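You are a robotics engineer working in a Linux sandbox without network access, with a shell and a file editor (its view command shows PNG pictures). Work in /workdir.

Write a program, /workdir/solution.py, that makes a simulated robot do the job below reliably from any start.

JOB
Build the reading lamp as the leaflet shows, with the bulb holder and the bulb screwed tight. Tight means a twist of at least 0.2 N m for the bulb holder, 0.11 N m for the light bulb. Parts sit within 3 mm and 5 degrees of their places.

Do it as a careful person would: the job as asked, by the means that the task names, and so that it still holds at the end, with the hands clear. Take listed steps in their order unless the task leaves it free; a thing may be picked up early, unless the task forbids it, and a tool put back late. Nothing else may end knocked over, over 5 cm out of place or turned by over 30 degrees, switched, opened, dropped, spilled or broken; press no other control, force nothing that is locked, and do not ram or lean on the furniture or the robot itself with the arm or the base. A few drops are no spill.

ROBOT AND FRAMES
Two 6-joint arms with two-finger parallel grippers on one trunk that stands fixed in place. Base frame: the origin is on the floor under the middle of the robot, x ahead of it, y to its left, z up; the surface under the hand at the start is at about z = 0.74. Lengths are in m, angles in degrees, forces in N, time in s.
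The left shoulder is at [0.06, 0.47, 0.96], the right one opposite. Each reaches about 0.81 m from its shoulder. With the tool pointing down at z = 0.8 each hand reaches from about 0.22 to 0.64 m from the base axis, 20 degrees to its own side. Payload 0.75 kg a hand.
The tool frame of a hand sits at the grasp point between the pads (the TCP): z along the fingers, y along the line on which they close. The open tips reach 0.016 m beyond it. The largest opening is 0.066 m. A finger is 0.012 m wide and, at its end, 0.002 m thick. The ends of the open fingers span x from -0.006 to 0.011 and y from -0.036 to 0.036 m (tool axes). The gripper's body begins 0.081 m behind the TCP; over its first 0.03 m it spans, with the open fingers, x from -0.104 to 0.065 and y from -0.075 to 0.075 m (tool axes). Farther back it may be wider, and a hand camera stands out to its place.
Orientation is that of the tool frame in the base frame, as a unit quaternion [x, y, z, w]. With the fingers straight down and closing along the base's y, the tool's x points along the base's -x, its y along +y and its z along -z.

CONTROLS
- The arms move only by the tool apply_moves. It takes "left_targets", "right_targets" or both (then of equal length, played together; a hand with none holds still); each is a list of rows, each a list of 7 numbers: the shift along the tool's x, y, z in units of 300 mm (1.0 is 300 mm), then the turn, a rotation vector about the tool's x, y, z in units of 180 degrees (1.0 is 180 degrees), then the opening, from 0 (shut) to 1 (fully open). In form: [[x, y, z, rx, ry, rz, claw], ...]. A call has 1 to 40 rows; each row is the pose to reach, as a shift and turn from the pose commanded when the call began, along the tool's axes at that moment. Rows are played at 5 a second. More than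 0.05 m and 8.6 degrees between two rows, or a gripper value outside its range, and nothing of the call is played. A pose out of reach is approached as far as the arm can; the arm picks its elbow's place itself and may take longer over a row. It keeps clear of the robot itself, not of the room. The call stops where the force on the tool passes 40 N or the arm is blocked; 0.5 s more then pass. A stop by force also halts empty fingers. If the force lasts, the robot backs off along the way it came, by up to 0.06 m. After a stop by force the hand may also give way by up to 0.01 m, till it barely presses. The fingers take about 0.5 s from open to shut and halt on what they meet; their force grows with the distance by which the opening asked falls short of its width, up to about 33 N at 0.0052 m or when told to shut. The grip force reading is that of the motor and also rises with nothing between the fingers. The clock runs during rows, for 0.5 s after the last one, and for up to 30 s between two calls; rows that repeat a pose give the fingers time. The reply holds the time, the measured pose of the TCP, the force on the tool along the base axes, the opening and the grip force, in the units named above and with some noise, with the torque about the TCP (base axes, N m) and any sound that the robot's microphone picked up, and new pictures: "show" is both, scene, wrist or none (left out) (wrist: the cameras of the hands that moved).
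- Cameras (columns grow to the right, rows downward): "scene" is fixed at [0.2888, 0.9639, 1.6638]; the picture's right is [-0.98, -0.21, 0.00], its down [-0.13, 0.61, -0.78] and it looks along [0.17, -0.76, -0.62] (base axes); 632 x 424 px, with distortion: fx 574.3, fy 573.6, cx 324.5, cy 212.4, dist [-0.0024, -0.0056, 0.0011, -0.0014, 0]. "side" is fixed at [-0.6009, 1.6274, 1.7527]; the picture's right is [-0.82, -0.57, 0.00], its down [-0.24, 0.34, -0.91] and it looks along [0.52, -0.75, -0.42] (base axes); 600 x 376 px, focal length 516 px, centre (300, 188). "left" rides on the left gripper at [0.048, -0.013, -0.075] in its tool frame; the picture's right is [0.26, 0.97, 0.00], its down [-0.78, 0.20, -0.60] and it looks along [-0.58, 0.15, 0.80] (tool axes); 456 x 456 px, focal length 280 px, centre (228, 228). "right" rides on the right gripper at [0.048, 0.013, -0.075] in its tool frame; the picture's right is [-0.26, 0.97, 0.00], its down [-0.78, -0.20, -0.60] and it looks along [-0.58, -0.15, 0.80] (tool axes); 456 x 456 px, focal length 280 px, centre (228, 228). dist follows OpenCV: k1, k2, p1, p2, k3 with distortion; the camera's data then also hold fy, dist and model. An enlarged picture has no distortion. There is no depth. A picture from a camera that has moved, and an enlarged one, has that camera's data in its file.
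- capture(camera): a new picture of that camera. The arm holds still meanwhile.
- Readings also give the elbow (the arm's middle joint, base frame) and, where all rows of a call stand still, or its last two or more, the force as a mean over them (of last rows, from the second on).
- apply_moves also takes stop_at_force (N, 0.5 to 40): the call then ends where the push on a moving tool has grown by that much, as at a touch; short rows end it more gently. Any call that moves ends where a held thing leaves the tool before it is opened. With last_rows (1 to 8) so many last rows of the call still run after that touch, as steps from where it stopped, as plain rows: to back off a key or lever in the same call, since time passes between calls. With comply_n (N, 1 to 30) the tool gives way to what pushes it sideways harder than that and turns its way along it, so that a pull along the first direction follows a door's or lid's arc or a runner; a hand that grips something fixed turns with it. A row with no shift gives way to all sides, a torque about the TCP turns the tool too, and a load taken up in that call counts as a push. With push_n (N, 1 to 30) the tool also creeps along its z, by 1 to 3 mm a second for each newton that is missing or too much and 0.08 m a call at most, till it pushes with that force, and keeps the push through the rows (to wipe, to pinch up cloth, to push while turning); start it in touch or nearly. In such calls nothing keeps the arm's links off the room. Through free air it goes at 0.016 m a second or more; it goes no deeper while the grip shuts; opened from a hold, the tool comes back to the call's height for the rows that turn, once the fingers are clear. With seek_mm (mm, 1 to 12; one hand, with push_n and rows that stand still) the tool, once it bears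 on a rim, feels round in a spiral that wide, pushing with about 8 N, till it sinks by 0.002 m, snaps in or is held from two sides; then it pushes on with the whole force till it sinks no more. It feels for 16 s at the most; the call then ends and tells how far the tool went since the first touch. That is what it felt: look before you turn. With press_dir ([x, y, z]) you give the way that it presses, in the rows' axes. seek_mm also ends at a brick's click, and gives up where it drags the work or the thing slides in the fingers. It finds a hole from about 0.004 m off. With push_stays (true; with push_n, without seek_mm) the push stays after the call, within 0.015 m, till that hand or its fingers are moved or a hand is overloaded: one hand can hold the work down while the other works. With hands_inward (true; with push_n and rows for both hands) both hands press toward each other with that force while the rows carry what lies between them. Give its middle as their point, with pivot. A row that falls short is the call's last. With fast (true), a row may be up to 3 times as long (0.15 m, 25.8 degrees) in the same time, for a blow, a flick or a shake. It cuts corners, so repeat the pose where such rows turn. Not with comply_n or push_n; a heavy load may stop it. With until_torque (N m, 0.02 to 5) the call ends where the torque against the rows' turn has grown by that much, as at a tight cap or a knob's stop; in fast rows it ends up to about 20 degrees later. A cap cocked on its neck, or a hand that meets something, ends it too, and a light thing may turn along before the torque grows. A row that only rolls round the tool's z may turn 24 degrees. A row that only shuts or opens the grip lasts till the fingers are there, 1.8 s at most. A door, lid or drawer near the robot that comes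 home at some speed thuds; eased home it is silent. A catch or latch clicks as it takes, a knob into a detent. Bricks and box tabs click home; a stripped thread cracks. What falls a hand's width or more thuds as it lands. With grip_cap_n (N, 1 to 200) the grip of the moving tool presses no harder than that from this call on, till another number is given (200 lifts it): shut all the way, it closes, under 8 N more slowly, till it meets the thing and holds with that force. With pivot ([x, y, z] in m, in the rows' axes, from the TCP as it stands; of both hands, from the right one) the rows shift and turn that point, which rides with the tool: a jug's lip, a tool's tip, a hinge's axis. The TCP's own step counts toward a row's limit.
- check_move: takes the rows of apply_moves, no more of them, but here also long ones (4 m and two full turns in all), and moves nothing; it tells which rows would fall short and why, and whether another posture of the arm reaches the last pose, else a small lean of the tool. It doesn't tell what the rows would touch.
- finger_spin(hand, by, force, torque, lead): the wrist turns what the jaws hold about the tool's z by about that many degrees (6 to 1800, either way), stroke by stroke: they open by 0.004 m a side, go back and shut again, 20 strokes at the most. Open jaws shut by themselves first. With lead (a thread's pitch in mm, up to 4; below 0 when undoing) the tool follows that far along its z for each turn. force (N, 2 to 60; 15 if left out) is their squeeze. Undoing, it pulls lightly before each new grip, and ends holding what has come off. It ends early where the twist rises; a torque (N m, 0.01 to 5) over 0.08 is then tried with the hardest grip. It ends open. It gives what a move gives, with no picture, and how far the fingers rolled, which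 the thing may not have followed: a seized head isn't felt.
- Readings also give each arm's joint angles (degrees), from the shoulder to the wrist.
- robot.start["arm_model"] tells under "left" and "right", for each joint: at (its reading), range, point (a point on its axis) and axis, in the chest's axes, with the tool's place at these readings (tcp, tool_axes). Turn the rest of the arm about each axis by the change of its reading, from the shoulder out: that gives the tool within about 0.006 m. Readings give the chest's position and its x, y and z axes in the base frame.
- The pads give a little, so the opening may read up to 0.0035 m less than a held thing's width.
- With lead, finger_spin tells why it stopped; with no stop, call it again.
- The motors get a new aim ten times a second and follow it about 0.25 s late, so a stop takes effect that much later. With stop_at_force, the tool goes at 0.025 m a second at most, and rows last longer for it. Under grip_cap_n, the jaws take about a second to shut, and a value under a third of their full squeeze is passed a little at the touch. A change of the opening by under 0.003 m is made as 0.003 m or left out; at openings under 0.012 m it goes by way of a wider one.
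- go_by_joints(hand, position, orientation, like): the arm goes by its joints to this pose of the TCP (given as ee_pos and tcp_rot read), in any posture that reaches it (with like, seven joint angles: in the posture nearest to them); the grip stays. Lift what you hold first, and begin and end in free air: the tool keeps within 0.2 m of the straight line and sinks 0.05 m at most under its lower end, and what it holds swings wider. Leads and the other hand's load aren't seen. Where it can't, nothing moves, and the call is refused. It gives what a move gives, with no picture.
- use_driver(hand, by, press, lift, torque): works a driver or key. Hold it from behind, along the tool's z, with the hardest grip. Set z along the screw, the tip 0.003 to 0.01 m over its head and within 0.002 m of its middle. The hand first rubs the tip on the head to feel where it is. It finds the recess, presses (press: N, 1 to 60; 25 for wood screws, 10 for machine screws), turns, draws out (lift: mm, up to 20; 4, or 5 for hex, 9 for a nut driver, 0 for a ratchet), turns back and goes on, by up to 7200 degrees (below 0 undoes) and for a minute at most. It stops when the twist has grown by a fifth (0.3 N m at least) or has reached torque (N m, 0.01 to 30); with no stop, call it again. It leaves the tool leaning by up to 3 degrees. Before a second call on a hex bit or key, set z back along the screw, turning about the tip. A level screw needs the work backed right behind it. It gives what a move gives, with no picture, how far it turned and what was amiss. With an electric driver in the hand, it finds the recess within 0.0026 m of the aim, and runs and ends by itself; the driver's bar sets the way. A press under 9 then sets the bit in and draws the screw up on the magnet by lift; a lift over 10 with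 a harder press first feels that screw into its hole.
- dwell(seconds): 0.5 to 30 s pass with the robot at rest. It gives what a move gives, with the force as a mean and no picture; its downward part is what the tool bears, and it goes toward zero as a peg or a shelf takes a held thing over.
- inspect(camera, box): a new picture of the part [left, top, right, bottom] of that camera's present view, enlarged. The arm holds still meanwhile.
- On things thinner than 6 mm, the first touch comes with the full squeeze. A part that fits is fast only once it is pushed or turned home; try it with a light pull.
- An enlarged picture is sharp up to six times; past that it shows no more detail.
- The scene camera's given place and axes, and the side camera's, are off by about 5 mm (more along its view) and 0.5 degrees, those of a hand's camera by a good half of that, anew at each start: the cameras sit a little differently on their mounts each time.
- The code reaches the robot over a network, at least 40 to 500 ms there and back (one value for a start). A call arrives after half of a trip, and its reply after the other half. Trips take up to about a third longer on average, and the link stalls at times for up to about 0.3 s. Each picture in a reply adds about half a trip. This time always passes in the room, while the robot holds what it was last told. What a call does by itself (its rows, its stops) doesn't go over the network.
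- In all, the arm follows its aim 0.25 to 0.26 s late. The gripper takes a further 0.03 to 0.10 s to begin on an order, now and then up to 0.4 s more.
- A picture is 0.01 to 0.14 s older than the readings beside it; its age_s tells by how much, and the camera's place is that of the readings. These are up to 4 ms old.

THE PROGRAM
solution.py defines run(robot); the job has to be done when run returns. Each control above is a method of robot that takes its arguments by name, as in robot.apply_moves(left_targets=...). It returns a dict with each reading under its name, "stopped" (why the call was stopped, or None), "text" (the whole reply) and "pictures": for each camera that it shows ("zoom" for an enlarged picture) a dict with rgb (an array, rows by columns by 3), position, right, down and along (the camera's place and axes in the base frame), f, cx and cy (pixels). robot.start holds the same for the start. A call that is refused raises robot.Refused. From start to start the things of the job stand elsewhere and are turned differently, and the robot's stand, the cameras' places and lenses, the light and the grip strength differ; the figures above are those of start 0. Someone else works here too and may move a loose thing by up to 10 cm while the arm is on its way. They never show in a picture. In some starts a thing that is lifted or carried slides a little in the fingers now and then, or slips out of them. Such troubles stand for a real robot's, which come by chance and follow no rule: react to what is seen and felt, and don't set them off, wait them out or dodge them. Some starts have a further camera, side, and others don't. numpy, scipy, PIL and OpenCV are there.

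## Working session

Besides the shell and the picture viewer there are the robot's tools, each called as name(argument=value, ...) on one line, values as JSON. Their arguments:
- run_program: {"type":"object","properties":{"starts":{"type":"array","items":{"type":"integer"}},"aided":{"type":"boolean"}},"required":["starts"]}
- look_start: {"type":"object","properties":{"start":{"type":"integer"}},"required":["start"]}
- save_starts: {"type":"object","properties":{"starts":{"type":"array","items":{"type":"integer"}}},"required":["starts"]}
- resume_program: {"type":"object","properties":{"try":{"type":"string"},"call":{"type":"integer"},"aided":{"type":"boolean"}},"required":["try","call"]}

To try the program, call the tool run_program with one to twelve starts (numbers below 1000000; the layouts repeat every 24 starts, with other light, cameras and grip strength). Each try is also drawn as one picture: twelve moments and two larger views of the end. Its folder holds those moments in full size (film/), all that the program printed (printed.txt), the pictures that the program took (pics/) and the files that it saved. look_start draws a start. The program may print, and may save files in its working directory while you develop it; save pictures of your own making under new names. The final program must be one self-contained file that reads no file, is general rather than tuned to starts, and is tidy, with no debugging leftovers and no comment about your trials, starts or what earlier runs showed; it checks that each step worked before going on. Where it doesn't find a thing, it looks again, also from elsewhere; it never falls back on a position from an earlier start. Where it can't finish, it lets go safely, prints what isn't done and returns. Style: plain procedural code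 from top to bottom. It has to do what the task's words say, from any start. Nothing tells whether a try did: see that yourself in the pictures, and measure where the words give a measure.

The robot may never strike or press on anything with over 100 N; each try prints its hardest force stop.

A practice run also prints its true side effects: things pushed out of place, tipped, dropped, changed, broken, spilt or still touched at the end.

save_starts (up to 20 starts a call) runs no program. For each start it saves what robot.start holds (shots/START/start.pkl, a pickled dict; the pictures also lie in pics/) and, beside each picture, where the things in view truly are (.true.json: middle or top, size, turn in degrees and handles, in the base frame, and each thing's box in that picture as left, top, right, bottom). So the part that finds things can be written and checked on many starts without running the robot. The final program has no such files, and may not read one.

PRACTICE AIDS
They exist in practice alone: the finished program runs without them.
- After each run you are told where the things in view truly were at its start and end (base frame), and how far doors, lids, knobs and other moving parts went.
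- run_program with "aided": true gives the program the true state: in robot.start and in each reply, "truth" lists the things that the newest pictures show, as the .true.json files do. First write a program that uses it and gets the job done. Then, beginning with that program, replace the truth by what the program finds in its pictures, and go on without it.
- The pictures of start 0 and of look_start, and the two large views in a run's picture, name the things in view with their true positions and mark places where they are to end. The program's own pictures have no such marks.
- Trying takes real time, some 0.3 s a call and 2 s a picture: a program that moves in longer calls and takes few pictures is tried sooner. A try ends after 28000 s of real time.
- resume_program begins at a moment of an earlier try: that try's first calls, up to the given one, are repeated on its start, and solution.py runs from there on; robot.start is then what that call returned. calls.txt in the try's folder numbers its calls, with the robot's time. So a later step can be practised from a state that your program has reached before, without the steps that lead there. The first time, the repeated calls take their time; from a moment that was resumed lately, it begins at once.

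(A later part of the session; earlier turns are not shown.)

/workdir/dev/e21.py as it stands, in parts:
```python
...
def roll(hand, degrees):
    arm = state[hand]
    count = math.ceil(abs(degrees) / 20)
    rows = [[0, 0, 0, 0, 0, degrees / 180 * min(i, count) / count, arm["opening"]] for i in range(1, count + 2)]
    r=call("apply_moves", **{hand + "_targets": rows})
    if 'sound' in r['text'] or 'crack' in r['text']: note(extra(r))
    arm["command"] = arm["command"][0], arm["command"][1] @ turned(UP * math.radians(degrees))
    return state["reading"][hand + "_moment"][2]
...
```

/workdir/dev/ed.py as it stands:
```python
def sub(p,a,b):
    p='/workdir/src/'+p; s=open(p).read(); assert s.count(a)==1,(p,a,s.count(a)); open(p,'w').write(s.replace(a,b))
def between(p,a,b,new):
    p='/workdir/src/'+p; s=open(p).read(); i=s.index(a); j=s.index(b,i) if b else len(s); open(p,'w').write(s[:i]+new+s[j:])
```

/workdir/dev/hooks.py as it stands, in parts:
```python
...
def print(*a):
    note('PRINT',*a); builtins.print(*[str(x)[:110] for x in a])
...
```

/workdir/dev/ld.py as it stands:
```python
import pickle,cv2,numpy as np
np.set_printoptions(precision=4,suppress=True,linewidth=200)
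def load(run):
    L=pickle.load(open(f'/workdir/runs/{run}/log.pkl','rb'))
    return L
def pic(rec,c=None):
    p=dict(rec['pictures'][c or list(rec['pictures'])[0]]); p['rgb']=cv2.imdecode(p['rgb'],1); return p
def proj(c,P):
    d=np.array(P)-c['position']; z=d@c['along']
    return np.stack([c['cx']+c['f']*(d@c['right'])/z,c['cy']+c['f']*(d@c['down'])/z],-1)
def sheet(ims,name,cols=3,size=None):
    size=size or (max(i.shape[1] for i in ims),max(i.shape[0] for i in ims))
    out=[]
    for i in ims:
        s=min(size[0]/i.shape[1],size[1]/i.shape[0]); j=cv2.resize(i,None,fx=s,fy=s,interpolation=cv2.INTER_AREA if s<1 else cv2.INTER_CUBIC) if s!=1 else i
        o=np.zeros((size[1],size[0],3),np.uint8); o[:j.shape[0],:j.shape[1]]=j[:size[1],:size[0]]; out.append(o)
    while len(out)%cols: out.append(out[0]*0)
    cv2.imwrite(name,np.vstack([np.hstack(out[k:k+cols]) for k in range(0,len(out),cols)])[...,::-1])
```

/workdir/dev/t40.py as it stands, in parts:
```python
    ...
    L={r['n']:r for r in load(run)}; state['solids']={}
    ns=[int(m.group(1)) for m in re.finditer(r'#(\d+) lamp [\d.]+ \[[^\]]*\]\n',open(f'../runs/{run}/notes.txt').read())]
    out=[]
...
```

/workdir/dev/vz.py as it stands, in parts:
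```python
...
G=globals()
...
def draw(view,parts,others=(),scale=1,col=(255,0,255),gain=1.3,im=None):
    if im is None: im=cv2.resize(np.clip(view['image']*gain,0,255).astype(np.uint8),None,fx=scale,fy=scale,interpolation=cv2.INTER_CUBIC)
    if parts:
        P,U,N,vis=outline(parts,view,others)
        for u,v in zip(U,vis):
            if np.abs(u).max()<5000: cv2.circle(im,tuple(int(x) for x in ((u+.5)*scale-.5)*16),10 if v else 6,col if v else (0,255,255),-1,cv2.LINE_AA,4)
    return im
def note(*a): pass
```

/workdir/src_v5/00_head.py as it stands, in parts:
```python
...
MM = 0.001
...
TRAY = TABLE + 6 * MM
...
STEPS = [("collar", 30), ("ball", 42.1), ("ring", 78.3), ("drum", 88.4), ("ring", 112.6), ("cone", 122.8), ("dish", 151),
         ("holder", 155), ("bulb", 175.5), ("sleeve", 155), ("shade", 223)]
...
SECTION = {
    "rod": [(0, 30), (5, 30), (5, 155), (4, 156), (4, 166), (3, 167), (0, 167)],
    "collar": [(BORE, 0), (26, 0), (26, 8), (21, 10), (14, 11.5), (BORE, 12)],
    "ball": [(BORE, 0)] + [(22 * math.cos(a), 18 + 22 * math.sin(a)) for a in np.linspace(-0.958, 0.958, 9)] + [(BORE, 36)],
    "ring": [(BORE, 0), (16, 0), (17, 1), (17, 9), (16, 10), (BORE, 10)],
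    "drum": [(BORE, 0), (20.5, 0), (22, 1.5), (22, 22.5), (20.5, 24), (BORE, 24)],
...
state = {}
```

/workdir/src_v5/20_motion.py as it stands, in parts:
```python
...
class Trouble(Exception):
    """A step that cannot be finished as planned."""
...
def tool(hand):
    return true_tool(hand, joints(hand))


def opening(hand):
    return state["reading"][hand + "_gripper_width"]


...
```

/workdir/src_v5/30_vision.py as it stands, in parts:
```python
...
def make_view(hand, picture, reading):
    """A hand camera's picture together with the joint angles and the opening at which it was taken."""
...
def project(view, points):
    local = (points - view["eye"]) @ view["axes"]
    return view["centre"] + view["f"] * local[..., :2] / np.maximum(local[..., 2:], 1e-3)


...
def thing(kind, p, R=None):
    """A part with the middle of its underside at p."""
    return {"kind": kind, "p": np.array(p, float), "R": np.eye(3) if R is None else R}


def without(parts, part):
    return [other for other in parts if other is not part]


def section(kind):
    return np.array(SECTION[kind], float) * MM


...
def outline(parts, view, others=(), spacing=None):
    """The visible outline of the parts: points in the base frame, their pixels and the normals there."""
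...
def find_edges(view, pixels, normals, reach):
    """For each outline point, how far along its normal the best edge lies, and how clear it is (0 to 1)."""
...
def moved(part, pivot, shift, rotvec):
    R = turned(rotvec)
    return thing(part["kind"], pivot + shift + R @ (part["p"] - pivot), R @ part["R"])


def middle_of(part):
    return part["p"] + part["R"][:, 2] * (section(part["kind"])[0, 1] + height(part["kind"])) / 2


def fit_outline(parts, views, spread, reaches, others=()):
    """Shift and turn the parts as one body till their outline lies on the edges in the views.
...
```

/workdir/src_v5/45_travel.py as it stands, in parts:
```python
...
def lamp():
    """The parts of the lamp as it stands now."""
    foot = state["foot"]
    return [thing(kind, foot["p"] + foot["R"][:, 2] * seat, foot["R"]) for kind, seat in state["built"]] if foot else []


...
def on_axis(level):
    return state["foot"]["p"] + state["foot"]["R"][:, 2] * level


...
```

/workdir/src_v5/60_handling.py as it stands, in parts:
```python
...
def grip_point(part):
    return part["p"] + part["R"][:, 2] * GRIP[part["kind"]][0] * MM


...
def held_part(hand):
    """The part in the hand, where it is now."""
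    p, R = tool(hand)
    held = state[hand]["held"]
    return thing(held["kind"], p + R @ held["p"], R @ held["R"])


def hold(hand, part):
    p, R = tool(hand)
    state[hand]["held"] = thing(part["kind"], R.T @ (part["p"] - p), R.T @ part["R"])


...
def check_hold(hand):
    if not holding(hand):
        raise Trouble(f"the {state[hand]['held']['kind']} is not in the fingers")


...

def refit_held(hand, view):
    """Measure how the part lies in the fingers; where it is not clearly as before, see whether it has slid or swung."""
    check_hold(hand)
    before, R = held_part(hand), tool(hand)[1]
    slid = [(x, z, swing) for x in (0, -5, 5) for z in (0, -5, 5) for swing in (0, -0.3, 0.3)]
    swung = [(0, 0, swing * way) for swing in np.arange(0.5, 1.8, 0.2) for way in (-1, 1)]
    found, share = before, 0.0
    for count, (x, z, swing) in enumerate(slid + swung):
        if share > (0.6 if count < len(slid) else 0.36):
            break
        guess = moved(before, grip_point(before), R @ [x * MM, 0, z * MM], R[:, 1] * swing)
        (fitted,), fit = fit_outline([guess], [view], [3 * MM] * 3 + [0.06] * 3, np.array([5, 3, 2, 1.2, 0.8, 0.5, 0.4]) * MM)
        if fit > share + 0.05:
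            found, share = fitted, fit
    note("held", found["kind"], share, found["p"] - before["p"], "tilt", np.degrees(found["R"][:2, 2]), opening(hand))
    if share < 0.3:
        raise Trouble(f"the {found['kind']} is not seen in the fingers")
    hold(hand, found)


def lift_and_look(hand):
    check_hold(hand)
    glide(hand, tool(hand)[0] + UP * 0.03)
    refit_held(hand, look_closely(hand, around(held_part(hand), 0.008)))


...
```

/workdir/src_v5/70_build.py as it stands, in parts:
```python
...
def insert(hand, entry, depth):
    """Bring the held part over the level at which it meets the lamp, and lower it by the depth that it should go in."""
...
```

View /workdir/dev/a.png

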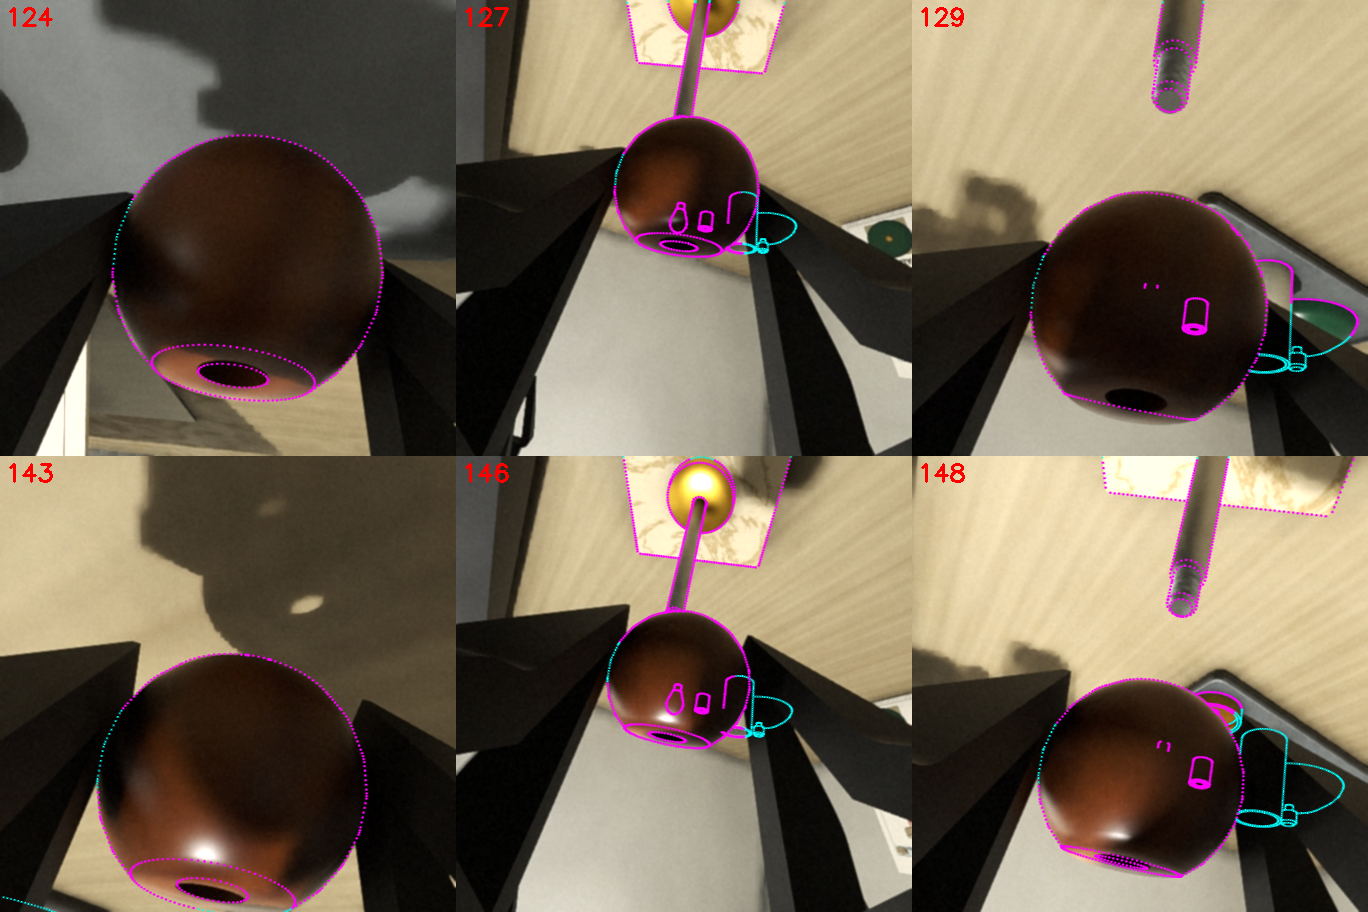

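```bash
cd /workdir/dev; cat > /tmp/p1.py <<'E'
import sys; sys.path.insert(0,'/workdir/dev')
from ed import *
between('60_handling.py','def refit_held(','def lift_and_look','''def refit_held(hand, view):
    """Measure how the part lies in the fingers; where it is not clearly as before, see whether it has slid or swung."""
    check_hold(hand)
    before, R = held_part(hand), tool(hand)[1]
    spread, reaches = [3 * MM] * 3 + [0.06] * 3, np.array([5, 3, 2, 1.2, 0.8, 0.5, 0.4]) * MM
    slid = [(x, z, swing) for x in (0, -5, 5) for z in (0, -5, 5) for swing in (0, -0.3, 0.3)]
    swung = [(0, 0, swing * way) for swing in np.arange(0.5, 1.8, 0.2) for way in (-1, 1)]
    (found,), share = fit_outline([before], [view], spread, reaches[3:])
    for count, (x, z, swing) in enumerate(slid + swung):
        if share > (0.8 if count == 0 else 0.6 if count < len(slid) else 0.36):
            break
        guess = moved(before, grip_point(before), R @ [x * MM, 0, z * MM], R[:, 1] * swing)
        (fitted,), fit = fit_outline([guess], [view], spread, reaches)
        if fit > share + 0.05:
            found, share = fitted, fit
    note("held", found["kind"], share, found["p"] - before["p"], "tilt", np.degrees(found["R"][:2, 2]), opening(hand))
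    if share < 0.3:
        raise Trouble(f"the {found['kind']} is not seen in the fingers")
    hold(hand, found)


''')
E
cp ../src/60_handling.py /tmp/old60.py; python3 /tmp/p1.py; cat > t49.py <<'E'
# replay the in-hand fits: scatter of the underside and of the axis over the pictures of one hold
from vz import *
import re,collections
new=refit_held
s=open('/tmp/old60.py').read(); exec(s[s.index('def refit_held'):s.index('def lift_and_look')],G); old=refit_held
R=collections.defaultdict(list)
for run in sys.argv[1:]:
    L={r['n']:r for r in load(run)}; state['solids']={}
    holds=[]
    for l in open(f'../runs/{run}/notes.txt'):
        w=l.split()
        if len(w)>1 and w[1] in('refit','upright'): holds.append([])
        if len(w)>1 and w[1]=='held': holds[-1].append(int(w[0][1:]))
    for ns in holds:
        if len(ns)<2: continue
        out=[]
        for f in (old,new):
            held=None; P=[];A=[];S=[]
            G['note']=lambda *a: S.append(a[2])
            for n in ns:
                r=L[n]; h=r['args']['camera']; state.update(pickle.loads(pickle.dumps(L[n-1]['state']))); state['reading']=r
                if held: state[h]['held']=held
                f(h,make_view(h,pic(r),r)); held=state[h]['held']; P.append(held['p']); A.append(held['R'][:,2])
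            P=np.array(P);A=np.array(A)
            out.append((np.linalg.norm(P-np.median(P,0),axis=1).max()*1e3,np.degrees(np.linalg.norm(A-np.median(A,0),axis=1).max()),np.mean(S),P[-1]))
        R[held['kind']].append([*out[0][:3],*out[1][:3],np.linalg.norm(out[0][3]-out[1][3])*1e3])
        if max(out[1][0],R[held['kind']][-1][-1]*2)>2.5: print(run,ns,held['kind'],np.round(R[held['kind']][-1],2),flush=True)
for k,v in R.items(): print(k,len(v),'mean',np.mean(v,0).round(2),'max',np.max(v,0).round(2))
E
(python3 t49.py 041_start100 041_start101 041_start102 041_start103 041_start104 041_start111 > /tmp/a.txt &  python3 t49.py 041_start106 041_start107 041_start108 041_start109 041_start110 > /tmp/b.txt; wait); cat /tmp/a.txt /tmp/b.txt
```

```text
041_start104 [110, 113, 115, 117] ball [2.89 5.42 0.7  2.89 5.42 0.7  0.  ]
collar 6 mean [0.82 0.33 0.77 0.82 0.33 0.77 0.  ] max [1.65 0.61 0.8  1.65 0.61 0.8  0.  ]
ball 7 mean [1.53 2.76 0.69 1.53 2.76 0.69 0.  ] max [2.89 5.42 0.73 2.89 5.42 0.73 0.  ]
ring 12 mean [0.71 0.24 0.91 0.71 0.24 0.91 0.  ] max [0.98 0.38 0.94 0.98 0.38 0.94 0.  ]
drum 6 mean [0.8  0.21 0.72 0.8  0.21 0.72 0.  ] max [1.02 0.31 0.75 1.02 0.31 0.75 0.  ]
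cone 6 mean [0.99 0.27 0.8  0.99 0.27 0.8  0.  ] max [2.25 0.41 0.82 2.25 0.41 0.82 0.  ]
dish 6 mean [1.15 0.15 0.46 1.15 0.15 0.46 0.  ] max [1.69 0.22 0.5  1.69 0.22 0.5  0.  ]
holder 6 mean [1.23 0.85 0.66 1.23 0.85 0.66 0.  ] max [2.   1.63 0.7  2.   1.63 0.7  0.  ]
bulb 6 mean [1.22 1.09 0.75 1.22 1.09 0.75 0.  ] max [2.09 2.68 0.79 2.09 2.68 0.79 0.  ]
sleeve 6 mean [0.93 0.15 0.66 0.93 0.15 0.66 0.  ] max [1.33 0.23 0.69 1.33 0.23 0.69 0.  ]
shade 6 mean [1.23 0.53 0.58 1.23 0.53 0.58 0.  ] max [1.76 0.79 0.61 1.76 0.79 0.61 0.  ]
041_start107 [134, 137, 139, 141] ring [3.33 0.57 0.9  3.33 0.57 0.9  0.  ]
collar 5 mean [0.94 0.33 0.78 0.94 0.33 0.78 0.  ] max [1.14 0.6  0.8  1.14 0.6  0.8  0.  ]
ball 5 mean [0.66 0.9  0.71 0.66 0.9  0.71 0.  ] max [1.01 1.84 0.73 1.01 1.84 0.73 0.  ]
ring 10 mean [1.04 0.48 0.92 1.04 0.48 0.92 0.  ] max [3.33 2.52 0.94 3.33 2.52 0.94 0.  ]
drum 5 mean [1.09 0.58 0.7  1.09 0.58 0.7  0.  ] max [1.76 2.19 0.77 1.76 2.19 0.77 0.  ]
cone 5 mean [0.56 0.25 0.8  0.56 0.25 0.8  0.  ] max [1.11 0.4  0.81 1.11 0.4  0.81 0.  ]
dish 5 mean [0.69 0.17 0.48 0.69 0.17 0.48 0.  ] max [0.86 0.21 0.49 0.86 0.21 0.49 0.  ]
holder 5 mean [1.43 1.42 0.67 1.43 1.42 0.67 0.  ] max [2.17 2.85 0.68 2.17 2.85 0.68 0.  ]
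bulb 5 mean [1.2  0.73 0.79 1.2  0.73 0.79 0.  ] max [1.77 1.92 0.83 1.77 1.92 0.83 0.  ]
sleeve 5 mean [0.8  0.12 0.68 0.8  0.12 0.68 0.  ] max [1.15 0.15 0.71 1.15 0.15 0.71 0.  ]
shade 5 mean [1.19 0.54 0.59 1.19 0.54 0.59 0.  ] max [2.19 1.44 0.63 2.19 1.44 0.63 0.  ]
```

```bash
cd /workdir/dev; sed -i "s/; old=refit_held/; old=G['refit_held']/" t49.py; (python3 t49.py 041_start100 041_start101 041_start102 041_start103 041_start104 041_start111 > /tmp/a.txt &  python3 t49.py 041_start106 041_start107 041_start108 041_start109 041_start110 > /tmp/b.txt; wait); cat /tmp/a.txt /tmp/b.txt
```

```text
041_start104 [110, 113, 115, 117] ball [2.74 5.25 0.63 2.89 5.42 0.7  1.22]
041_start104 [491, 494, 496, 498] bulb [0.67 0.42 0.69 0.84 0.28 0.73 1.47]
041_start111 [124, 127, 129] ball [ 3.96 15.47  0.69  1.9   0.63  0.72  6.89]
041_start111 [683, 686, 688] shade [2.17 1.01 0.59 1.23 0.72 0.61 2.18]
collar 6 mean [0.86 0.61 0.76 0.82 0.33 0.77 0.11] max [1.65 1.21 0.8  1.65 0.61 0.8  0.66]
ball 7 mean [1.84 5.14 0.68 1.53 2.76 0.69 1.17] max [ 3.96 15.47  0.72  2.89  5.42  0.73  6.89]
ring 12 mean [0.71 0.24 0.91 0.71 0.24 0.91 0.  ] max [0.95 0.39 0.94 0.98 0.38 0.94 0.01]
drum 6 mean [0.81 0.22 0.72 0.8  0.21 0.72 0.  ] max [1.07 0.34 0.75 1.02 0.31 0.75 0.01]
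cone 6 mean [0.99 0.27 0.8  0.99 0.27 0.8  0.01] max [2.26 0.41 0.82 2.25 0.41 0.82 0.01]
dish 6 mean [1.15 0.17 0.46 1.15 0.15 0.46 0.  ] max [1.68 0.23 0.51 1.69 0.22 0.5  0.01]
holder 6 mean [1.38 1.07 0.65 1.23 0.85 0.66 0.03] max [2.28 2.03 0.7  2.   1.63 0.7  0.09]
bulb 6 mean [0.99 0.71 0.75 1.22 1.09 0.75 0.25] max [1.83 1.79 0.79 2.09 2.68 0.79 1.47]
sleeve 6 mean [0.93 0.15 0.66 0.93 0.15 0.66 0.01] max [1.32 0.23 0.69 1.33 0.23 0.69 0.03]
shade 6 mean [1.39 0.57 0.57 1.23 0.53 0.58 0.38] max [2.17 1.01 0.6  1.76 0.79 0.61 2.18]
041_start106 [653, 656, 658] shade [0.89 0.2  0.67 0.69 0.21 0.58 2.64]
041_start107 [134, 137, 139, 141] ring [3.33 0.57 0.91 3.33 0.57 0.9  0.  ]
041_start109 [502, 505, 507, 509] bulb [2.67 1.86 0.72 1.61 0.37 0.73 1.29]
041_start110 [657, 660, 662] shade [2.   0.9  0.62 0.82 0.38 0.57 2.75]
collar 5 mean [0.95 0.42 0.77 0.94 0.33 0.78 0.16] max [1.13 0.7  0.8  1.14 0.6  0.8  0.56]
ball 5 mean [0.95 2.1  0.7  0.66 0.9  0.71 0.01] max [1.36 3.6  0.72 1.01 1.84 0.73 0.01]
ring 10 mean [1.04 0.48 0.92 1.04 0.48 0.92 0.  ] max [3.33 2.52 0.94 3.33 2.52 0.94 0.01]
drum 5 mean [1.16 0.6  0.7  1.09 0.58 0.7  0.04] max [1.76 2.19 0.77 1.76 2.19 0.77 0.18]
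cone 5 mean [0.56 0.25 0.8  0.56 0.25 0.8  0.  ] max [1.11 0.4  0.81 1.11 0.4  0.81 0.01]
dish 5 mean [0.59 0.14 0.48 0.69 0.17 0.48 0.  ] max [0.81 0.2  0.5  0.86 0.21 0.49 0.01]
holder 5 mean [1.49 1.66 0.67 1.43 1.42 0.67 0.01] max [2.28 2.85 0.69 2.17 2.85 0.68 0.03]
bulb 5 mean [1.39 0.84 0.79 1.2  0.73 0.79 0.26] max [2.67 1.92 0.84 1.77 1.92 0.83 1.29]
sleeve 5 mean [0.8  0.12 0.68 0.8  0.12 0.68 0.  ] max [1.16 0.16 0.71 1.15 0.15 0.71 0.01]
shade 5 mean [1.85 0.88 0.62 1.19 0.54 0.59 1.12] max [3.5  1.51 0.67 2.19 1.44 0.63 2.75]
```

```bash
cd /workdir/dev; cat > t50.py <<'E'
from ld import *
import sys,glob
R=[]
for pat in sys.argv[1:]:
  for f in sorted(glob.glob(f'/workdir/runs/{pat}_start*')):
    L=load(f.split('/')[-1]); last={}; hist=[]
    for r in L:
        if r['pictures']:
            T={t['name']:t for t in r.get('truth',[])}
            last.update(T)
            if 'opal sleeve' in T and 'lamp foot' in T and abs(T['opal sleeve']['foot_top_z'][0]-.895)<.002: hist.append(tuple(np.round((np.array(T['opal sleeve']['centre'])-T['lamp foot']['centre'])[:2]*1e3).astype(int).tolist()))
    if 'lamp shade' not in last or last['lamp shade']['centre'][2]<.98: continue
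    F=np.array(last['lamp foot']['centre'][:2]); a=F-[.06,-.47]; a/=np.linalg.norm(a); B=np.array([a,[-a[1],a[0]]])
    o=[B@(np.array(last[k]['centre'][:2])-F)*1e3 for k in ('brass dish','opal sleeve','lamp shade')]
    R.append(np.concatenate(o)); print(f[-12:],np.round(R[-1],1),round(np.linalg.norm(o[2]),1),hist[:1],hist[-1:])
R=np.array(R); print(R.mean(0).round(2),R.std(0).round(2))
E
python3 t50.py 032 041; grep -h "on lamp s" ../runs/041_*/notes.txt | sort -k4,4 -s| cut -c1-100
```

```text
/032_start14 [ 0.   0.   0.   0.  -0.9 -0.5] 1.0 [(0, 0)] [(0, 0)]
/032_start15 [0. 0. 0. 0. 0. 0.] 0.0 [(0, 0)] [(0, 0)]
/032_start16 [ 0.   0.   0.   0.  -0.9 -0.5] 1.0 [(0, 0)] [(0, 0)]
/032_start17 [0.  0.  0.9 0.5 0.3 1.4] 1.4 [(0, 1)] [(0, 1)]
/032_start18 [-0.5  0.9 -0.5  0.9 -1.4  0.3] 1.4 [(0, 0)] [(-1, 0)]
/032_start20 [ 0.5 -0.9  0.   0.  -0.5  0.9] 1.0 [(1, 0)] [(0, 0)]
/032_start21 [-0.9 -0.5 -0.9 -0.5 -1.7 -1. ] 2.0 [(1, -1)] [(0, -1)]
/032_start22 [ 0.   0.   1.4 -0.3  2.2  0.2] 2.2 [(1, 1)] [(1, 1)]
/032_start23 [0.8 0.5 0.8 0.5 1.1 1.9] 2.2 [(0, 0)] [(0, 1)]
s/032_start3 [0.3 1.4 0.3 1.4 0.3 1.4] 1.4 [(0, 1)] [(-1, 1)]
s/032_start8 [ 0.   0.  -0.8 -0.6 -0.3 -1.4] 1.4 [(1, 0)] [(0, -1)]
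041_start100 [ 0.   0.  -0.9 -0.5 -1.4  0.3] 1.4 [(1, 0)] [(0, -1)]
041_start101 [ 0.   0.  -0.6  0.8 -0.6  0.8] 1.0 [(0, 1)] [(-1, 0)]
041_start102 [-1.4  0.3 -2.2 -0.2 -2.2 -0.2] 2.2 [(0, 0)] [(-1, -2)]
041_start103 [ 0.9  0.5  0.3  1.4 -0.2  2.2] 2.2 [(0, 2)] [(-1, 1)]
041_start104 [ 0.   0.   0.   0.  -0.8 -0.5] 1.0 [(0, 0)] [(0, 0)]
041_start106 [-0.8 -0.6 -1.7 -1.1 -1.7 -1.1] 2.0 [(0, -1)] [(0, -2)]
041_start107 [-0.5  0.8 -1.4  0.3 -2.2 -0.2] 2.2 [(-1, -1)] [(-1, -1)]
041_start108 [0. 0. 0. 0. 0. 0.] 0.0 [(0, -1)] [(0, 0)]
041_start109 [ 0.   0.   0.   0.  -0.8 -0.5] 1.0 [(0, -1)] [(0, 0)]
041_start110 [ 1.4 -0.4  0.   0.  -0.9 -0.5] 1.0 [(1, 1)] [(0, 0)]
041_start111 [ 0.   0.  -1.4  0.3 -2.2 -0.2] 2.2 [(-1, 0)] [(-1, -1)]
[-0.01  0.1  -0.3   0.13 -0.66  0.12] [0.59 0.49 0.85 0.6  1.08 0.94]
  #687 on lamp shade 0.7374 [-0.0014 -0.0024  0.0018] [ 0.0603 -0.2479]
  #699 on lamp shade 0.7261 [-0.0015 -0.0007  0.0016] [ 0.0831 -0.5511]
  #702 on lamp shade 0.7879 [-0.0011 -0.0024  0.0016] [ 0.0013 -0.0226]
  #733 on lamp shade 0.7756 [-0.0026 -0.0014  0.0031] [ 0.0478 -0.849 ]
  #704 on lamp shade 0.736 [-0.0007 -0.0016  0.0003] [ 0.1998 -0.3602]
  #675 on lamp shade 0.7291 [-0.0017 -0.0026  0.0017] [0.0994 0.0125]
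  #697 on lamp shade 0.7875 [-0.0015 -0.0026  0.0017] [0.1199 0.2462]
  #717 on lamp shade 0.6894 [-0.0009 -0.0026  0.0033] [ 0.0522 -0.3466]
  #710 on lamp shade 0.7907 [-0.0018 -0.0025  0.002 ] [-0.0093 -0.1253]
  #677 on lamp shade 0.7284 [-0.002  -0.0028  0.002 ] [ 0.0945 -0.0352]
  #702 on lamp shade 0.763 [-0.0012 -0.0022  0.0011] [ 0.3781 -0.0713]
  #654 on lamp sleeve 0.7431 [ 0.     -0.0004 -0.0021] [0.3974 0.1137]
  #662 on lamp sleeve 0.5764 [0.0002 0.0002 0.0041] [ 0.2102 -0.3787]
  #665 on lamp sleeve 0.5977 [ 0.0003 -0.0002  0.003 ] [-0.0446 -0.018 ]
  #694 on lamp sleeve 0.7529 [0.0001 0.0007 0.0011] [-0.0021 -0.2469]
  #659 on lamp sleeve 0.6115 [ 0.0007 -0.0005  0.0072] [-0.1286 -0.3193]
  #666 on lamp sleeve 0.6077 [ 0.0016  0.0004 -0.0003] [-0.6611 -0.8246]
  #638 on lamp sleeve 0.7428 [-0.0002 -0.0007 -0.0006] [ 0.01   -0.1915]
  #662 on lamp sleeve 0.7578 [-0.0022 -0.0011 -0.0031] [1.2447 0.21  ]
  #679 on lamp sleeve 0.7607 [-0.0001 -0.0011 -0.0027] [0.3652 0.0683]
  #674 on lamp sleeve 0.7545 [-0.0006 -0.0009 -0.0008] [ 0.0352 -0.0411]
  #642 on lamp sleeve 0.6803 [-0.002  -0.0001 -0.0005] [1.7381 0.1028]
  #670 on lamp sleeve 0.762 [-0.0009 -0.0006 -0.002 ] [-0.0016  0.1887]
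```

```bash
cd /workdir/dev; for s in 106 110; do sed -n '/===== shade/,$p' ../runs/041_start$s/notes.txt | cut -c1-120; done; cat > ov2.py <<'E'
# ov2.py kind run n ... : large pictures with the outline of one part
from vz import *
kind=sys.argv[1]; run=sys.argv[2]; L={r['n']:r for r in load(run)}; state['solids']={}
ims=[]
for n in map(int,sys.argv[3:]):
    r=L[n]; state.update(r['state']); state['reading']=r; h=r['args']['camera']
    v=make_view(h,pic(r),r); parts=[p for p in lamp()+state['loose']+([held_part(h)] if state[h]['held'] else []) if p['kind']==kind]
    im=draw(v,parts,scale=760/v['image'].shape[0],gain=1.7); cv2.putText(im,str(n),(5,25),0,.8,(255,0,0),2); ims.append(im)
sheet(ims,'a.png',cols=2,size=(760,760))
E
python3 ov2.py shade 041_start106 646 653 656 658
```

```text
  #638 ===== shade
  #643 refit shade 0.6492 [ 0.6602 -0.3636  0.7474] [-0.0006  0.      0.0014] [0. 0. 1.]
  #645 refit shade 0.6044 [ 0.6601 -0.3637  0.7475] [-0.0001 -0.0001  0.0001] [0. 0. 1.]
  #653 held shade 0.6979 [ 0.0025 -0.0007 -0.    ] tilt [-1.306   0.3781] 0.0191
  #656 held shade 0.6538 [ 0.0003 -0.     -0.0011] tilt [0.5552 0.7083] 0.0191
  #656 lamp [0.6968339085578918, 0.0] [-0.0008  0.     -0.0012]
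  #658 held shade 0.6436 [-0.      0.0001  0.0009] tilt [0.1599 0.1534] 0.0191
  #664 shade 0.001
  #668 MISHAP shade empty 0.0661 [ 0.303  -0.1135  1.0631] t 1194.9
  #671 TRUE {'name': 'lamp shade', 'centre': [0.307, -0.098, 0.991], 'yaw': 53.0, 'tilt': 0, 'foot_top_z': [0.963, 1.02]
  #671 TRUE {'name': 'lamp foot', 'centre': [0.307, -0.096, 0.823], 'yaw': -102.0, 'tilt': 0, 'foot_top_z': [0.74, 0.907
  #673 lamp found [ 0.3204 -0.0885  0.7366]
  #675 lamp found [ 0.3202 -0.0886  0.7383]
  #675 on lamp shade 0.7291 [-0.0017 -0.0026  0.0017] [0.0994 0.0125]
  #676 PRINT The lamp is built.
  #642 ===== shade
  #647 refit shade 0.6582 [ 0.656  -0.3424  0.7474] [-0.0001 -0.0001  0.0014] [ 0. -0.  1.]
  #649 refit shade 0.612 [ 0.6561 -0.3424  0.7472] [ 0.0002 -0.     -0.0003] [ 0. -0.  1.]
  #657 held shade 0.6541 [ 0.001  -0.0012 -0.0002] tilt [0.1164 0.3533] 0.0191
  #660 held shade 0.597 [ 0.0006  0.0019 -0.0012] tilt [ 0.1286 -0.1377] 0.0191
  #660 lamp [0.5415586233139038, 0.0] [-0.0011 -0.0002 -0.0008]
  #662 held shade 0.5959 [0.0006 0.0003 0.0006] tilt [0.008  0.2845] 0.0191
  #666 shade -0.0001
  #670 MISHAP shade empty 0.0658 [ 0.2742 -0.1067  1.0625] t 1217.4
  #673 TRUE {'name': 'lamp shade', 'centre': [0.284, -0.086, 0.991], 'yaw': 48.0, 'tilt': 0, 'foot_top_z': [0.963, 1.02]
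  #673 TRUE {'name': 'lamp foot', 'centre': [0.284, -0.085, 0.823], 'yaw': -99.0, 'tilt': 0, 'foot_top_z': [0.74, 0.907]
  #675 lamp found [ 0.2897 -0.0809  0.7359]
  #677 lamp found [ 0.2896 -0.0811  0.738 ]
  #677 on lamp shade 0.7284 [-0.002  -0.0028  0.002 ] [ 0.0945 -0.0352]
  #678 PRINT The lamp is built.Traceback (most recent call last):
  File "/workdir/dev/ov2.py", line 6, in <module>
    r=L[n]; state.update(r['state']); state['reading']=r; h=r['args']['camera']
                                                            ~~~~~~~~~^^^^^^^^^^
KeyError: 'camera'
```

View /workdir/dev/a.png

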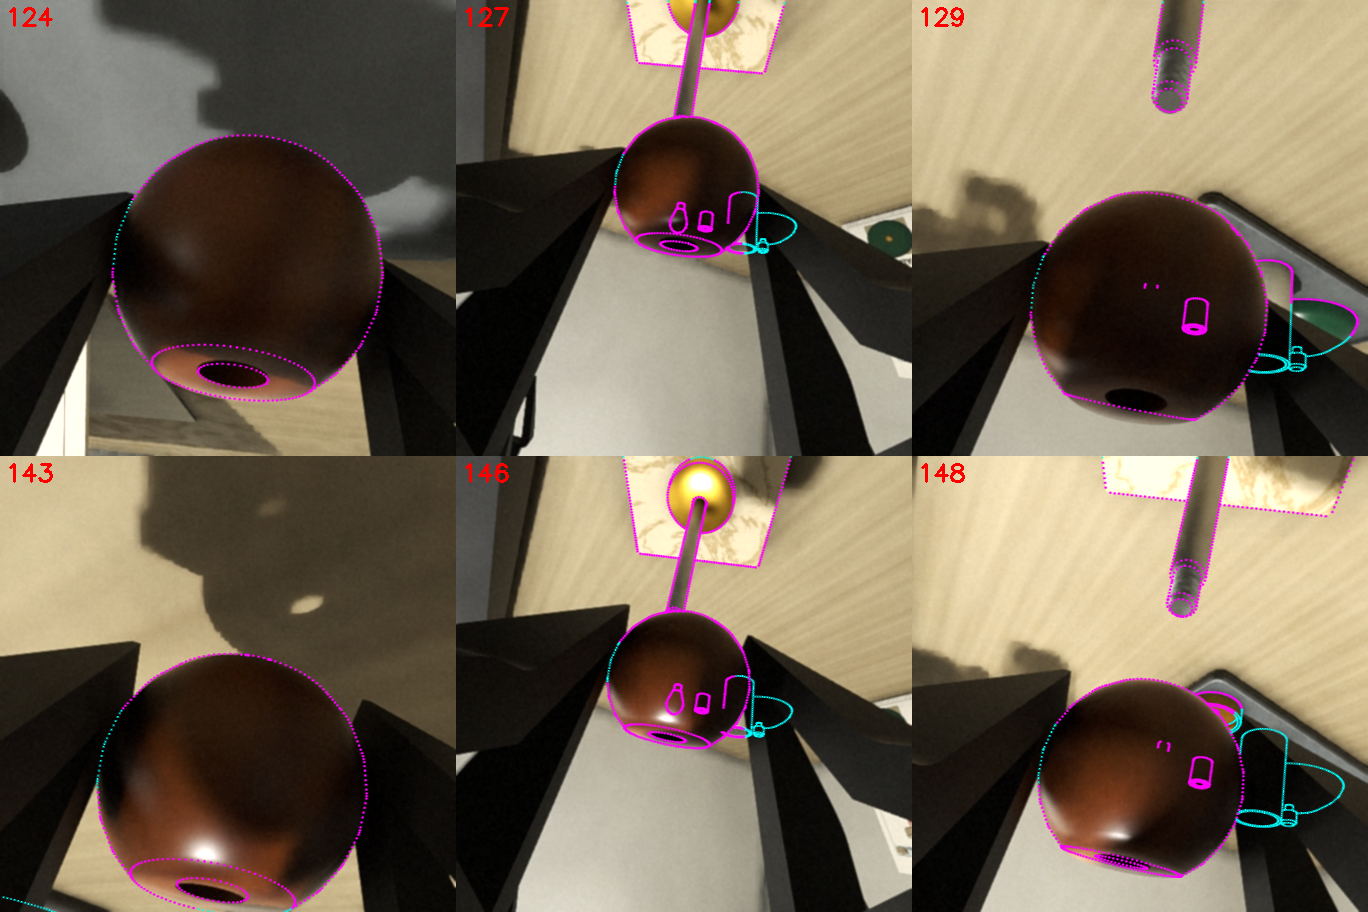

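```bash
cd /workdir/dev; python3 ov2.py shade 041_start106 645 653 656 658
```

```text
(no output)
```

View /workdir/dev/a.png

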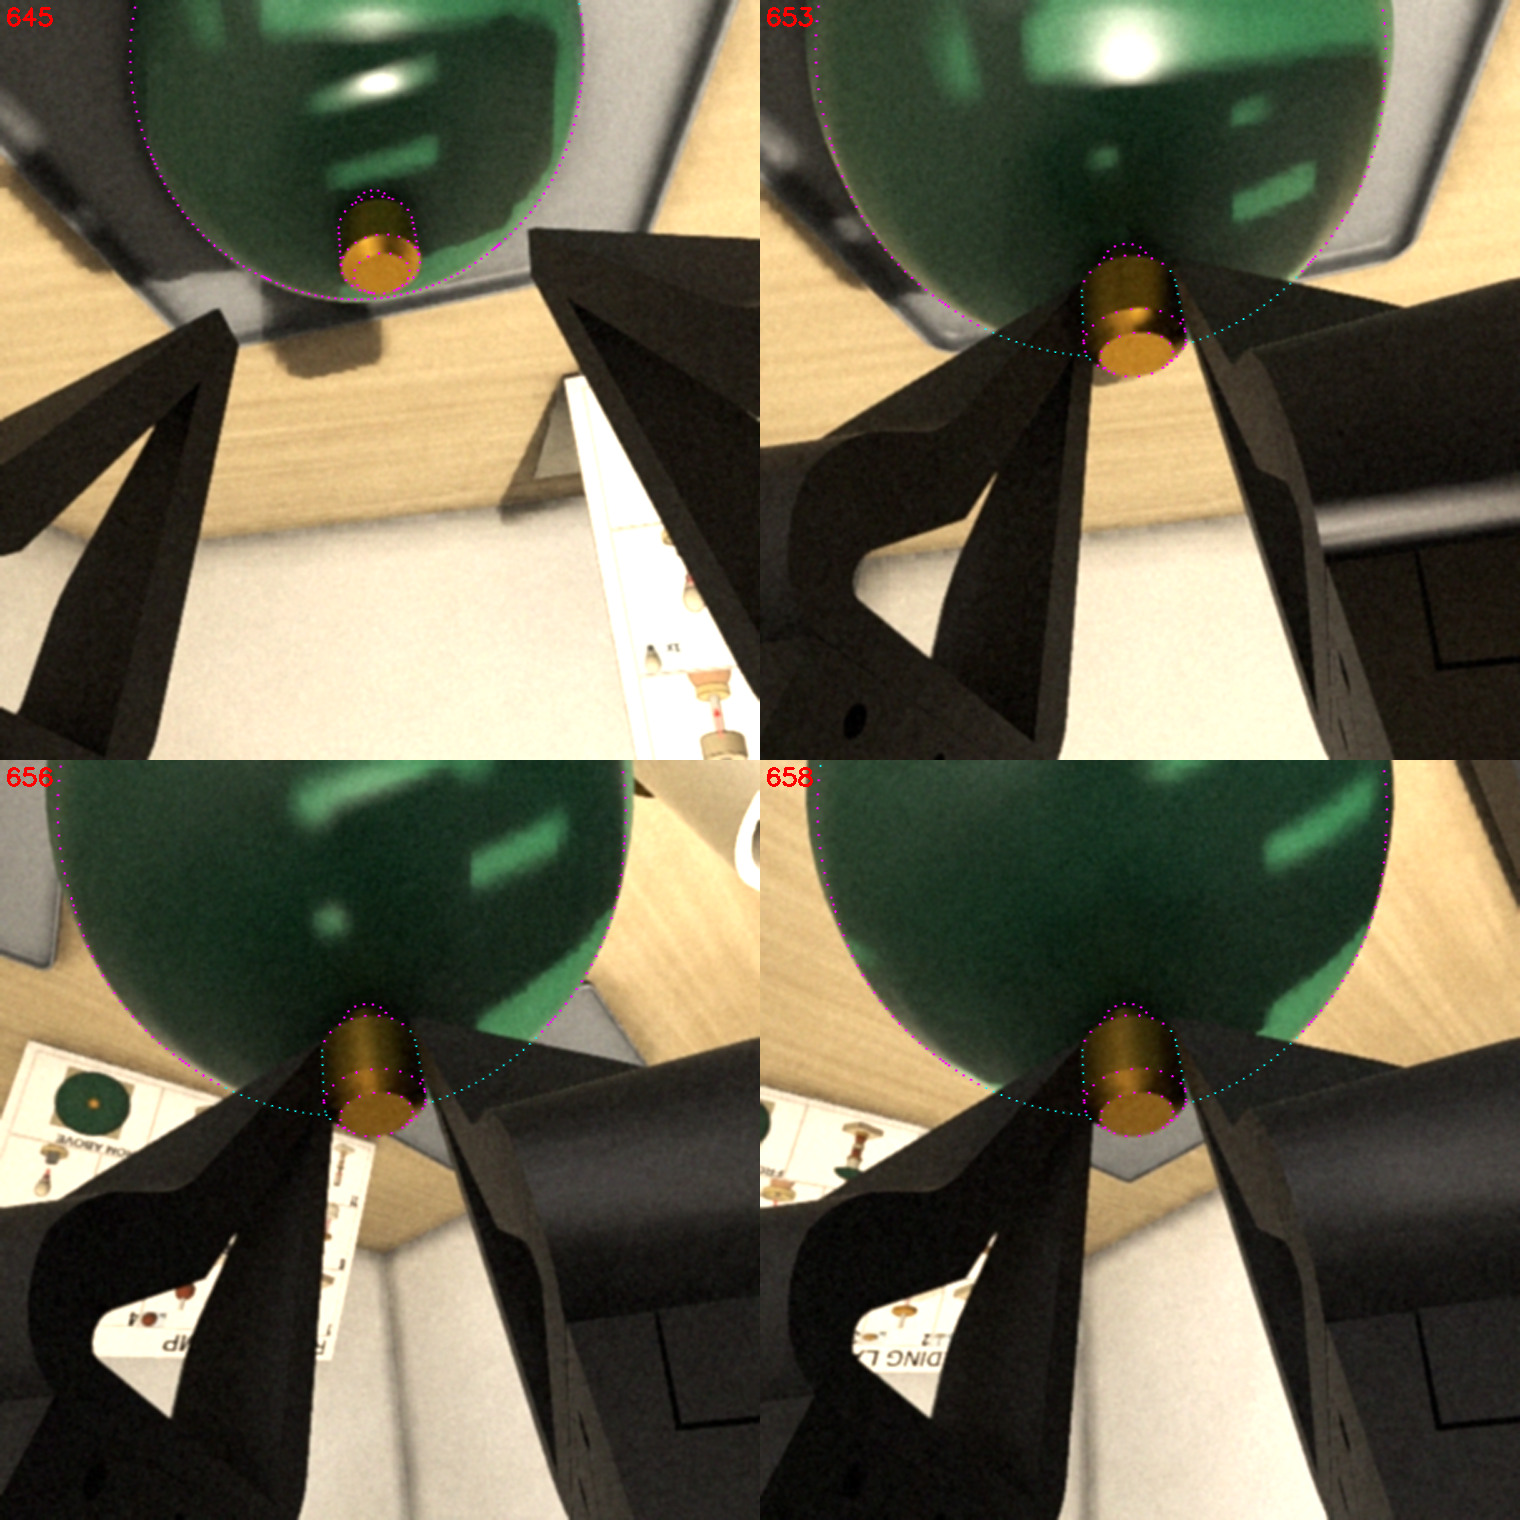

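```bash
cd /workdir/dev; cat > t51.py <<'E'
# refit a part's section from logged pictures: poses per group + section corners
from vz import *
import re,copy
kind=sys.argv[1]; groups=[]; state['solids']={}
if kind=='shade':
    SECTION[kind]=[(0,0),(66,0),(65.5,3),(63.5,7.5),(60,12),(55,16.5),(49,20.7),(42,24.3),(33,27.3),(22,29.3),(5,30.6),(5,39),(10,40),(10,54),(7,57),(0,57)]
for run in sys.argv[2:]:
    L={r['n']:r for r in load(run)}; notes=open(f'../runs/{run}/notes.txt').read()
    def V(n):
        r=L[n]; state.update(copy.deepcopy(r['state'])); state['reading']=r; h=r['args']['camera']; return make_view(h,pic(r),r),h
    ns=[int(x) for x in re.findall(r'#(\d+) refit %s'%kind,notes)][-2:]
    sv=[n for n in range(17,36) if L[n]['tag']=='capture' and L[n]['args']['camera']=='right']
    vs=[V(n)[0] for n in ns]; p=[p for p in state['loose'] if p['kind']==kind][0]; p['p'][2]=TRAY
    groups.append(dict(tag='tray',views=vs,part=p,p0=p['p'].copy(),others=[],spread=[.01,.01,.0008,1e-4,1e-4,1e-4]))
    state.update(copy.deepcopy(L[40]['state'])); vs=[make_view('right',pic(L[n]),L[n]) for n in sv]; p=[p for p in state['loose'] if p['kind']==kind][0]; p['p'][2]=TRAY
    groups.append(dict(tag='survey',views=vs,part=p,p0=p['p'].copy(),others=without(state['loose'],p),spread=[.01,.01,.0005,1e-4,1e-4,1e-4]))
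    for n in [int(x) for x in re.findall(r'#(\d+) held %s'%kind,notes)][-3:]:
        v,h=V(n); p=held_part(h); groups.append(dict(tag='held',views=[v],part=p,p0=p['p'].copy(),others=[],spread=[.003,.003,.002,.02,.02,.02]))
    n=int(re.findall(r'#(\d+) on lamp %s'%kind,notes)[-1]); vs=[V(k)[0] for k in ((n-2,n) if kind=='shade' else (n,))]
    state['built']=state['built'][:len(STEPS)+1-(kind=='sleeve')]
    p=thing(kind,on_axis(dict(STEPS)[kind]*MM)); groups.append(dict(tag='lamp',views=vs,part=p,p0=p['p'].copy(),others=[],spread=[.002,.002,.001,.005,.005,.005]))
S0=np.array(SECTION[kind],float); K=len(S0)
for it,reach in enumerate([3,3,2,2,1.5,1.2,1,1,.8,.8]):
    state['solids']={}; S=section(kind); H=np.zeros((2*K,2*K)); g=np.zeros(2*K); back=[]; shares={}
    for gr in groups:
        part=gr['part']; piv=middle_of(part); Js=[];Ms=[];Ws=[]
        for v in gr['views']:
            P,U,N,vis=outline([part],v,gr['others'])
            if vis.sum()<8: continue
            P,U,N=P[vis],U[vis],N[vis]; per=v['f']/np.median((P-v['eye'])@v['axes'][:,2]); span=max(reach*MM*per,1.5)
            off,w=find_edges(v,U,N,span); pull=np.stack([((project(v,P+1e-5*e)-U)*N).sum(1) for e in np.eye(3)],1)/1e-5
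            loc=(P-part['p'])@part['R']; r=np.hypot(loc[:,0],loc[:,1]); rad=np.c_[loc[:,:2]/r[:,None],0*r]@part['R'].T
            side=np.roll(S,-1,0)-S; d=np.c_[r,loc[:,2]][:,None]-S; t=np.clip((d*side).sum(2)/(side**2).sum(1),0,1); k=np.linalg.norm(d-t[...,None]*side,axis=2).argmin(1); t=t[np.arange(len(k)),k]
            B=np.zeros((len(k),K,2)); pr=np.c_[(pull*rad).sum(1),pull@part['R'][:,2]]; B[np.arange(len(k)),k]+=pr*(1-t[:,None]); B[np.arange(len(k)),(k+1)%K]+=pr*t[:,None]
            sc=max(span/4,.5); Js.append(np.c_[pull,np.cross(P-piv,pull),B.reshape(len(k),-1)]); Ms.append(off); Ws.append(w/(1+(off/sc/2)**2)**2/(2*sc)**2)
            shares.setdefault(gr['tag'],[]).append(np.mean(w*(np.abs(off)<1.6*sc)))
        J=np.vstack(Js);m=np.concatenate(Ms);w=np.concatenate(Ws); A=(J.T*w)@J; b=(J.T*w)@m
        pri=1/np.square(gr['spread']); Ap=A[:6,:6]+np.diag(pri); bp=b[:6]-pri*np.r_[part['p']-gr['p0'],0,0,0]
        X=np.linalg.solve(Ap,A[:6,6:]); y=np.linalg.solve(Ap,bp); H+=A[6:,6:]-A[6:,:6]@X; g+=b[6:]-A[6:,:6]@y; back.append((X,y,piv))
    sp=np.full((K,2),.25*MM); sp[S0[:,0]==0,0]=1e-7; sp[(S0[:,1]==0)|(S0[:,1]==S0[:,1].max()),1]=1e-7
    pri=1/sp.ravel()**2; ds=np.linalg.solve(H+np.diag(pri),g-pri*(S-S0*MM).ravel())
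    for gr,(X,y,piv) in zip(groups,back):
        s=y-X@ds; gr['part']=moved(gr['part'],piv,s[:3],s[3:])
    SECTION[kind]=((S+ds.reshape(-1,2))/MM).tolist()
    print(reach,{k:round(float(np.mean(v)),2) for k,v in shares.items()},{t:(np.mean([gr['part']['p']-gr['p0'] for gr in groups if gr['tag']==t],0)*1e3).round(1).tolist() for t in shares},flush=True)
print([tuple(x) for x in np.round(SECTION[kind],1).tolist()])
E
python3 t51.py shade 041_start100 041_start101 041_start102 041_start103 041_start106 041_start107 041_start108 041_start109 041_start110 041_start111; python3 - <<'E'
import json,glob
f=sorted(glob.glob('/workdir/shots/0/pics/*scene*.true.json'))[0]
d=json.load(open(f)); d=d if isinstance(d,list) else d.get('things',d)
for t in d:
    if any(k in t['name'] for k in('shade','sleeve','dish','bulb')): print(t['name'],t.get('size'))
E
```

```text
3 {'tray': 0.8, 'survey': 0.77, 'held': 0.84, 'lamp': 0.64} {'tray': [-0.2, 0.0, 0.9], 'survey': [0.1, 0.0, 0.2], 'held': [-0.2, -0.2, 0.3], 'lamp': [-1.2, -1.4, 1.3]}
3 {'tray': 0.85, 'survey': 0.83, 'held': 0.88, 'lamp': 0.9} {'tray': [-0.3, 0.0, 1.2], 'survey': [0.1, 0.0, 0.2], 'held': [-0.6, -0.4, 0.5], 'lamp': [-1.5, -2.0, 1.7]}
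2 {'tray': 0.76, 'survey': 0.76, 'held': 0.79, 'lamp': 0.81} {'tray': [-0.3, -0.0, 1.3], 'survey': [0.1, 0.0, 0.2], 'held': [-0.6, -0.4, 0.5], 'lamp': [-1.6, -2.1, 1.9]}
2 {'tray': 0.77, 'survey': 0.77, 'held': 0.79, 'lamp': 0.82} {'tray': [-0.4, -0.0, 1.3], 'survey': [0.1, 0.0, 0.2], 'held': [-0.6, -0.4, 0.5], 'lamp': [-1.7, -2.1, 2.0]}
1.5 {'tray': 0.71, 'survey': 0.77, 'held': 0.78, 'lamp': 0.78} {'tray': [-0.4, -0.0, 1.3], 'survey': [0.1, 0.0, 0.2], 'held': [-0.7, -0.4, 0.5], 'lamp': [-1.7, -2.2, 2.0]}
1.2 {'tray': 0.7, 'survey': 0.81, 'held': 0.85, 'lamp': 0.84} {'tray': [-0.4, -0.0, 1.3], 'survey': [0.1, 0.0, 0.2], 'held': [-0.7, -0.4, 0.5], 'lamp': [-1.7, -2.2, 2.1]}
1 {'tray': 0.61, 'survey': 0.77, 'held': 0.76, 'lamp': 0.78} {'tray': [-0.4, -0.0, 1.3], 'survey': [0.1, 0.0, 0.2], 'held': [-0.7, -0.5, 0.5], 'lamp': [-1.7, -2.2, 2.1]}
1 {'tray': 0.65, 'survey': 0.8, 'held': 0.83, 'lamp': 0.84} {'tray': [-0.5, -0.0, 1.3], 'survey': [0.1, 0.0, 0.2], 'held': [-0.7, -0.5, 0.5], 'lamp': [-1.7, -2.2, 2.1]}
0.8 {'tray': 0.65, 'survey': 0.81, 'held': 0.81, 'lamp': 0.83} {'tray': [-0.5, -0.0, 1.3], 'survey': [0.1, 0.0, 0.2], 'held': [-0.7, -0.5, 0.5], 'lamp': [-1.7, -2.2, 2.1]}
0.8 {'tray': 0.65, 'survey': 0.81, 'held': 0.81, 'lamp': 0.84} {'tray': [-0.5, -0.0, 1.3], 'survey': [0.1, 0.0, 0.2], 'held': [-0.7, -0.5, 0.5], 'lamp': [-1.7, -2.2, 2.1]}
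[(-0.0, -0.0), (65.9, 0.0), (64.5, 2.5), (62.4, 7.0), (60.4, 10.5), (54.4, 15.8), (49.1, 20.5), (41.9, 24.0), (33.0, 27.3), (22.0, 29.3), (4.6, 31.0), (5.2, 39.0), (9.8, 40.7), (10.0, 53.9), (7.0, 57.0), (-0.0, 57.0)]
brass dish [0.059, 0.059, 0.014]
opal sleeve [0.05, 0.05, 0.096]
lamp shade [0.132, 0.132, 0.057]
bulb holder [0.026, 0.026, 0.034]
light bulb [0.032, 0.032, 0.059]
```

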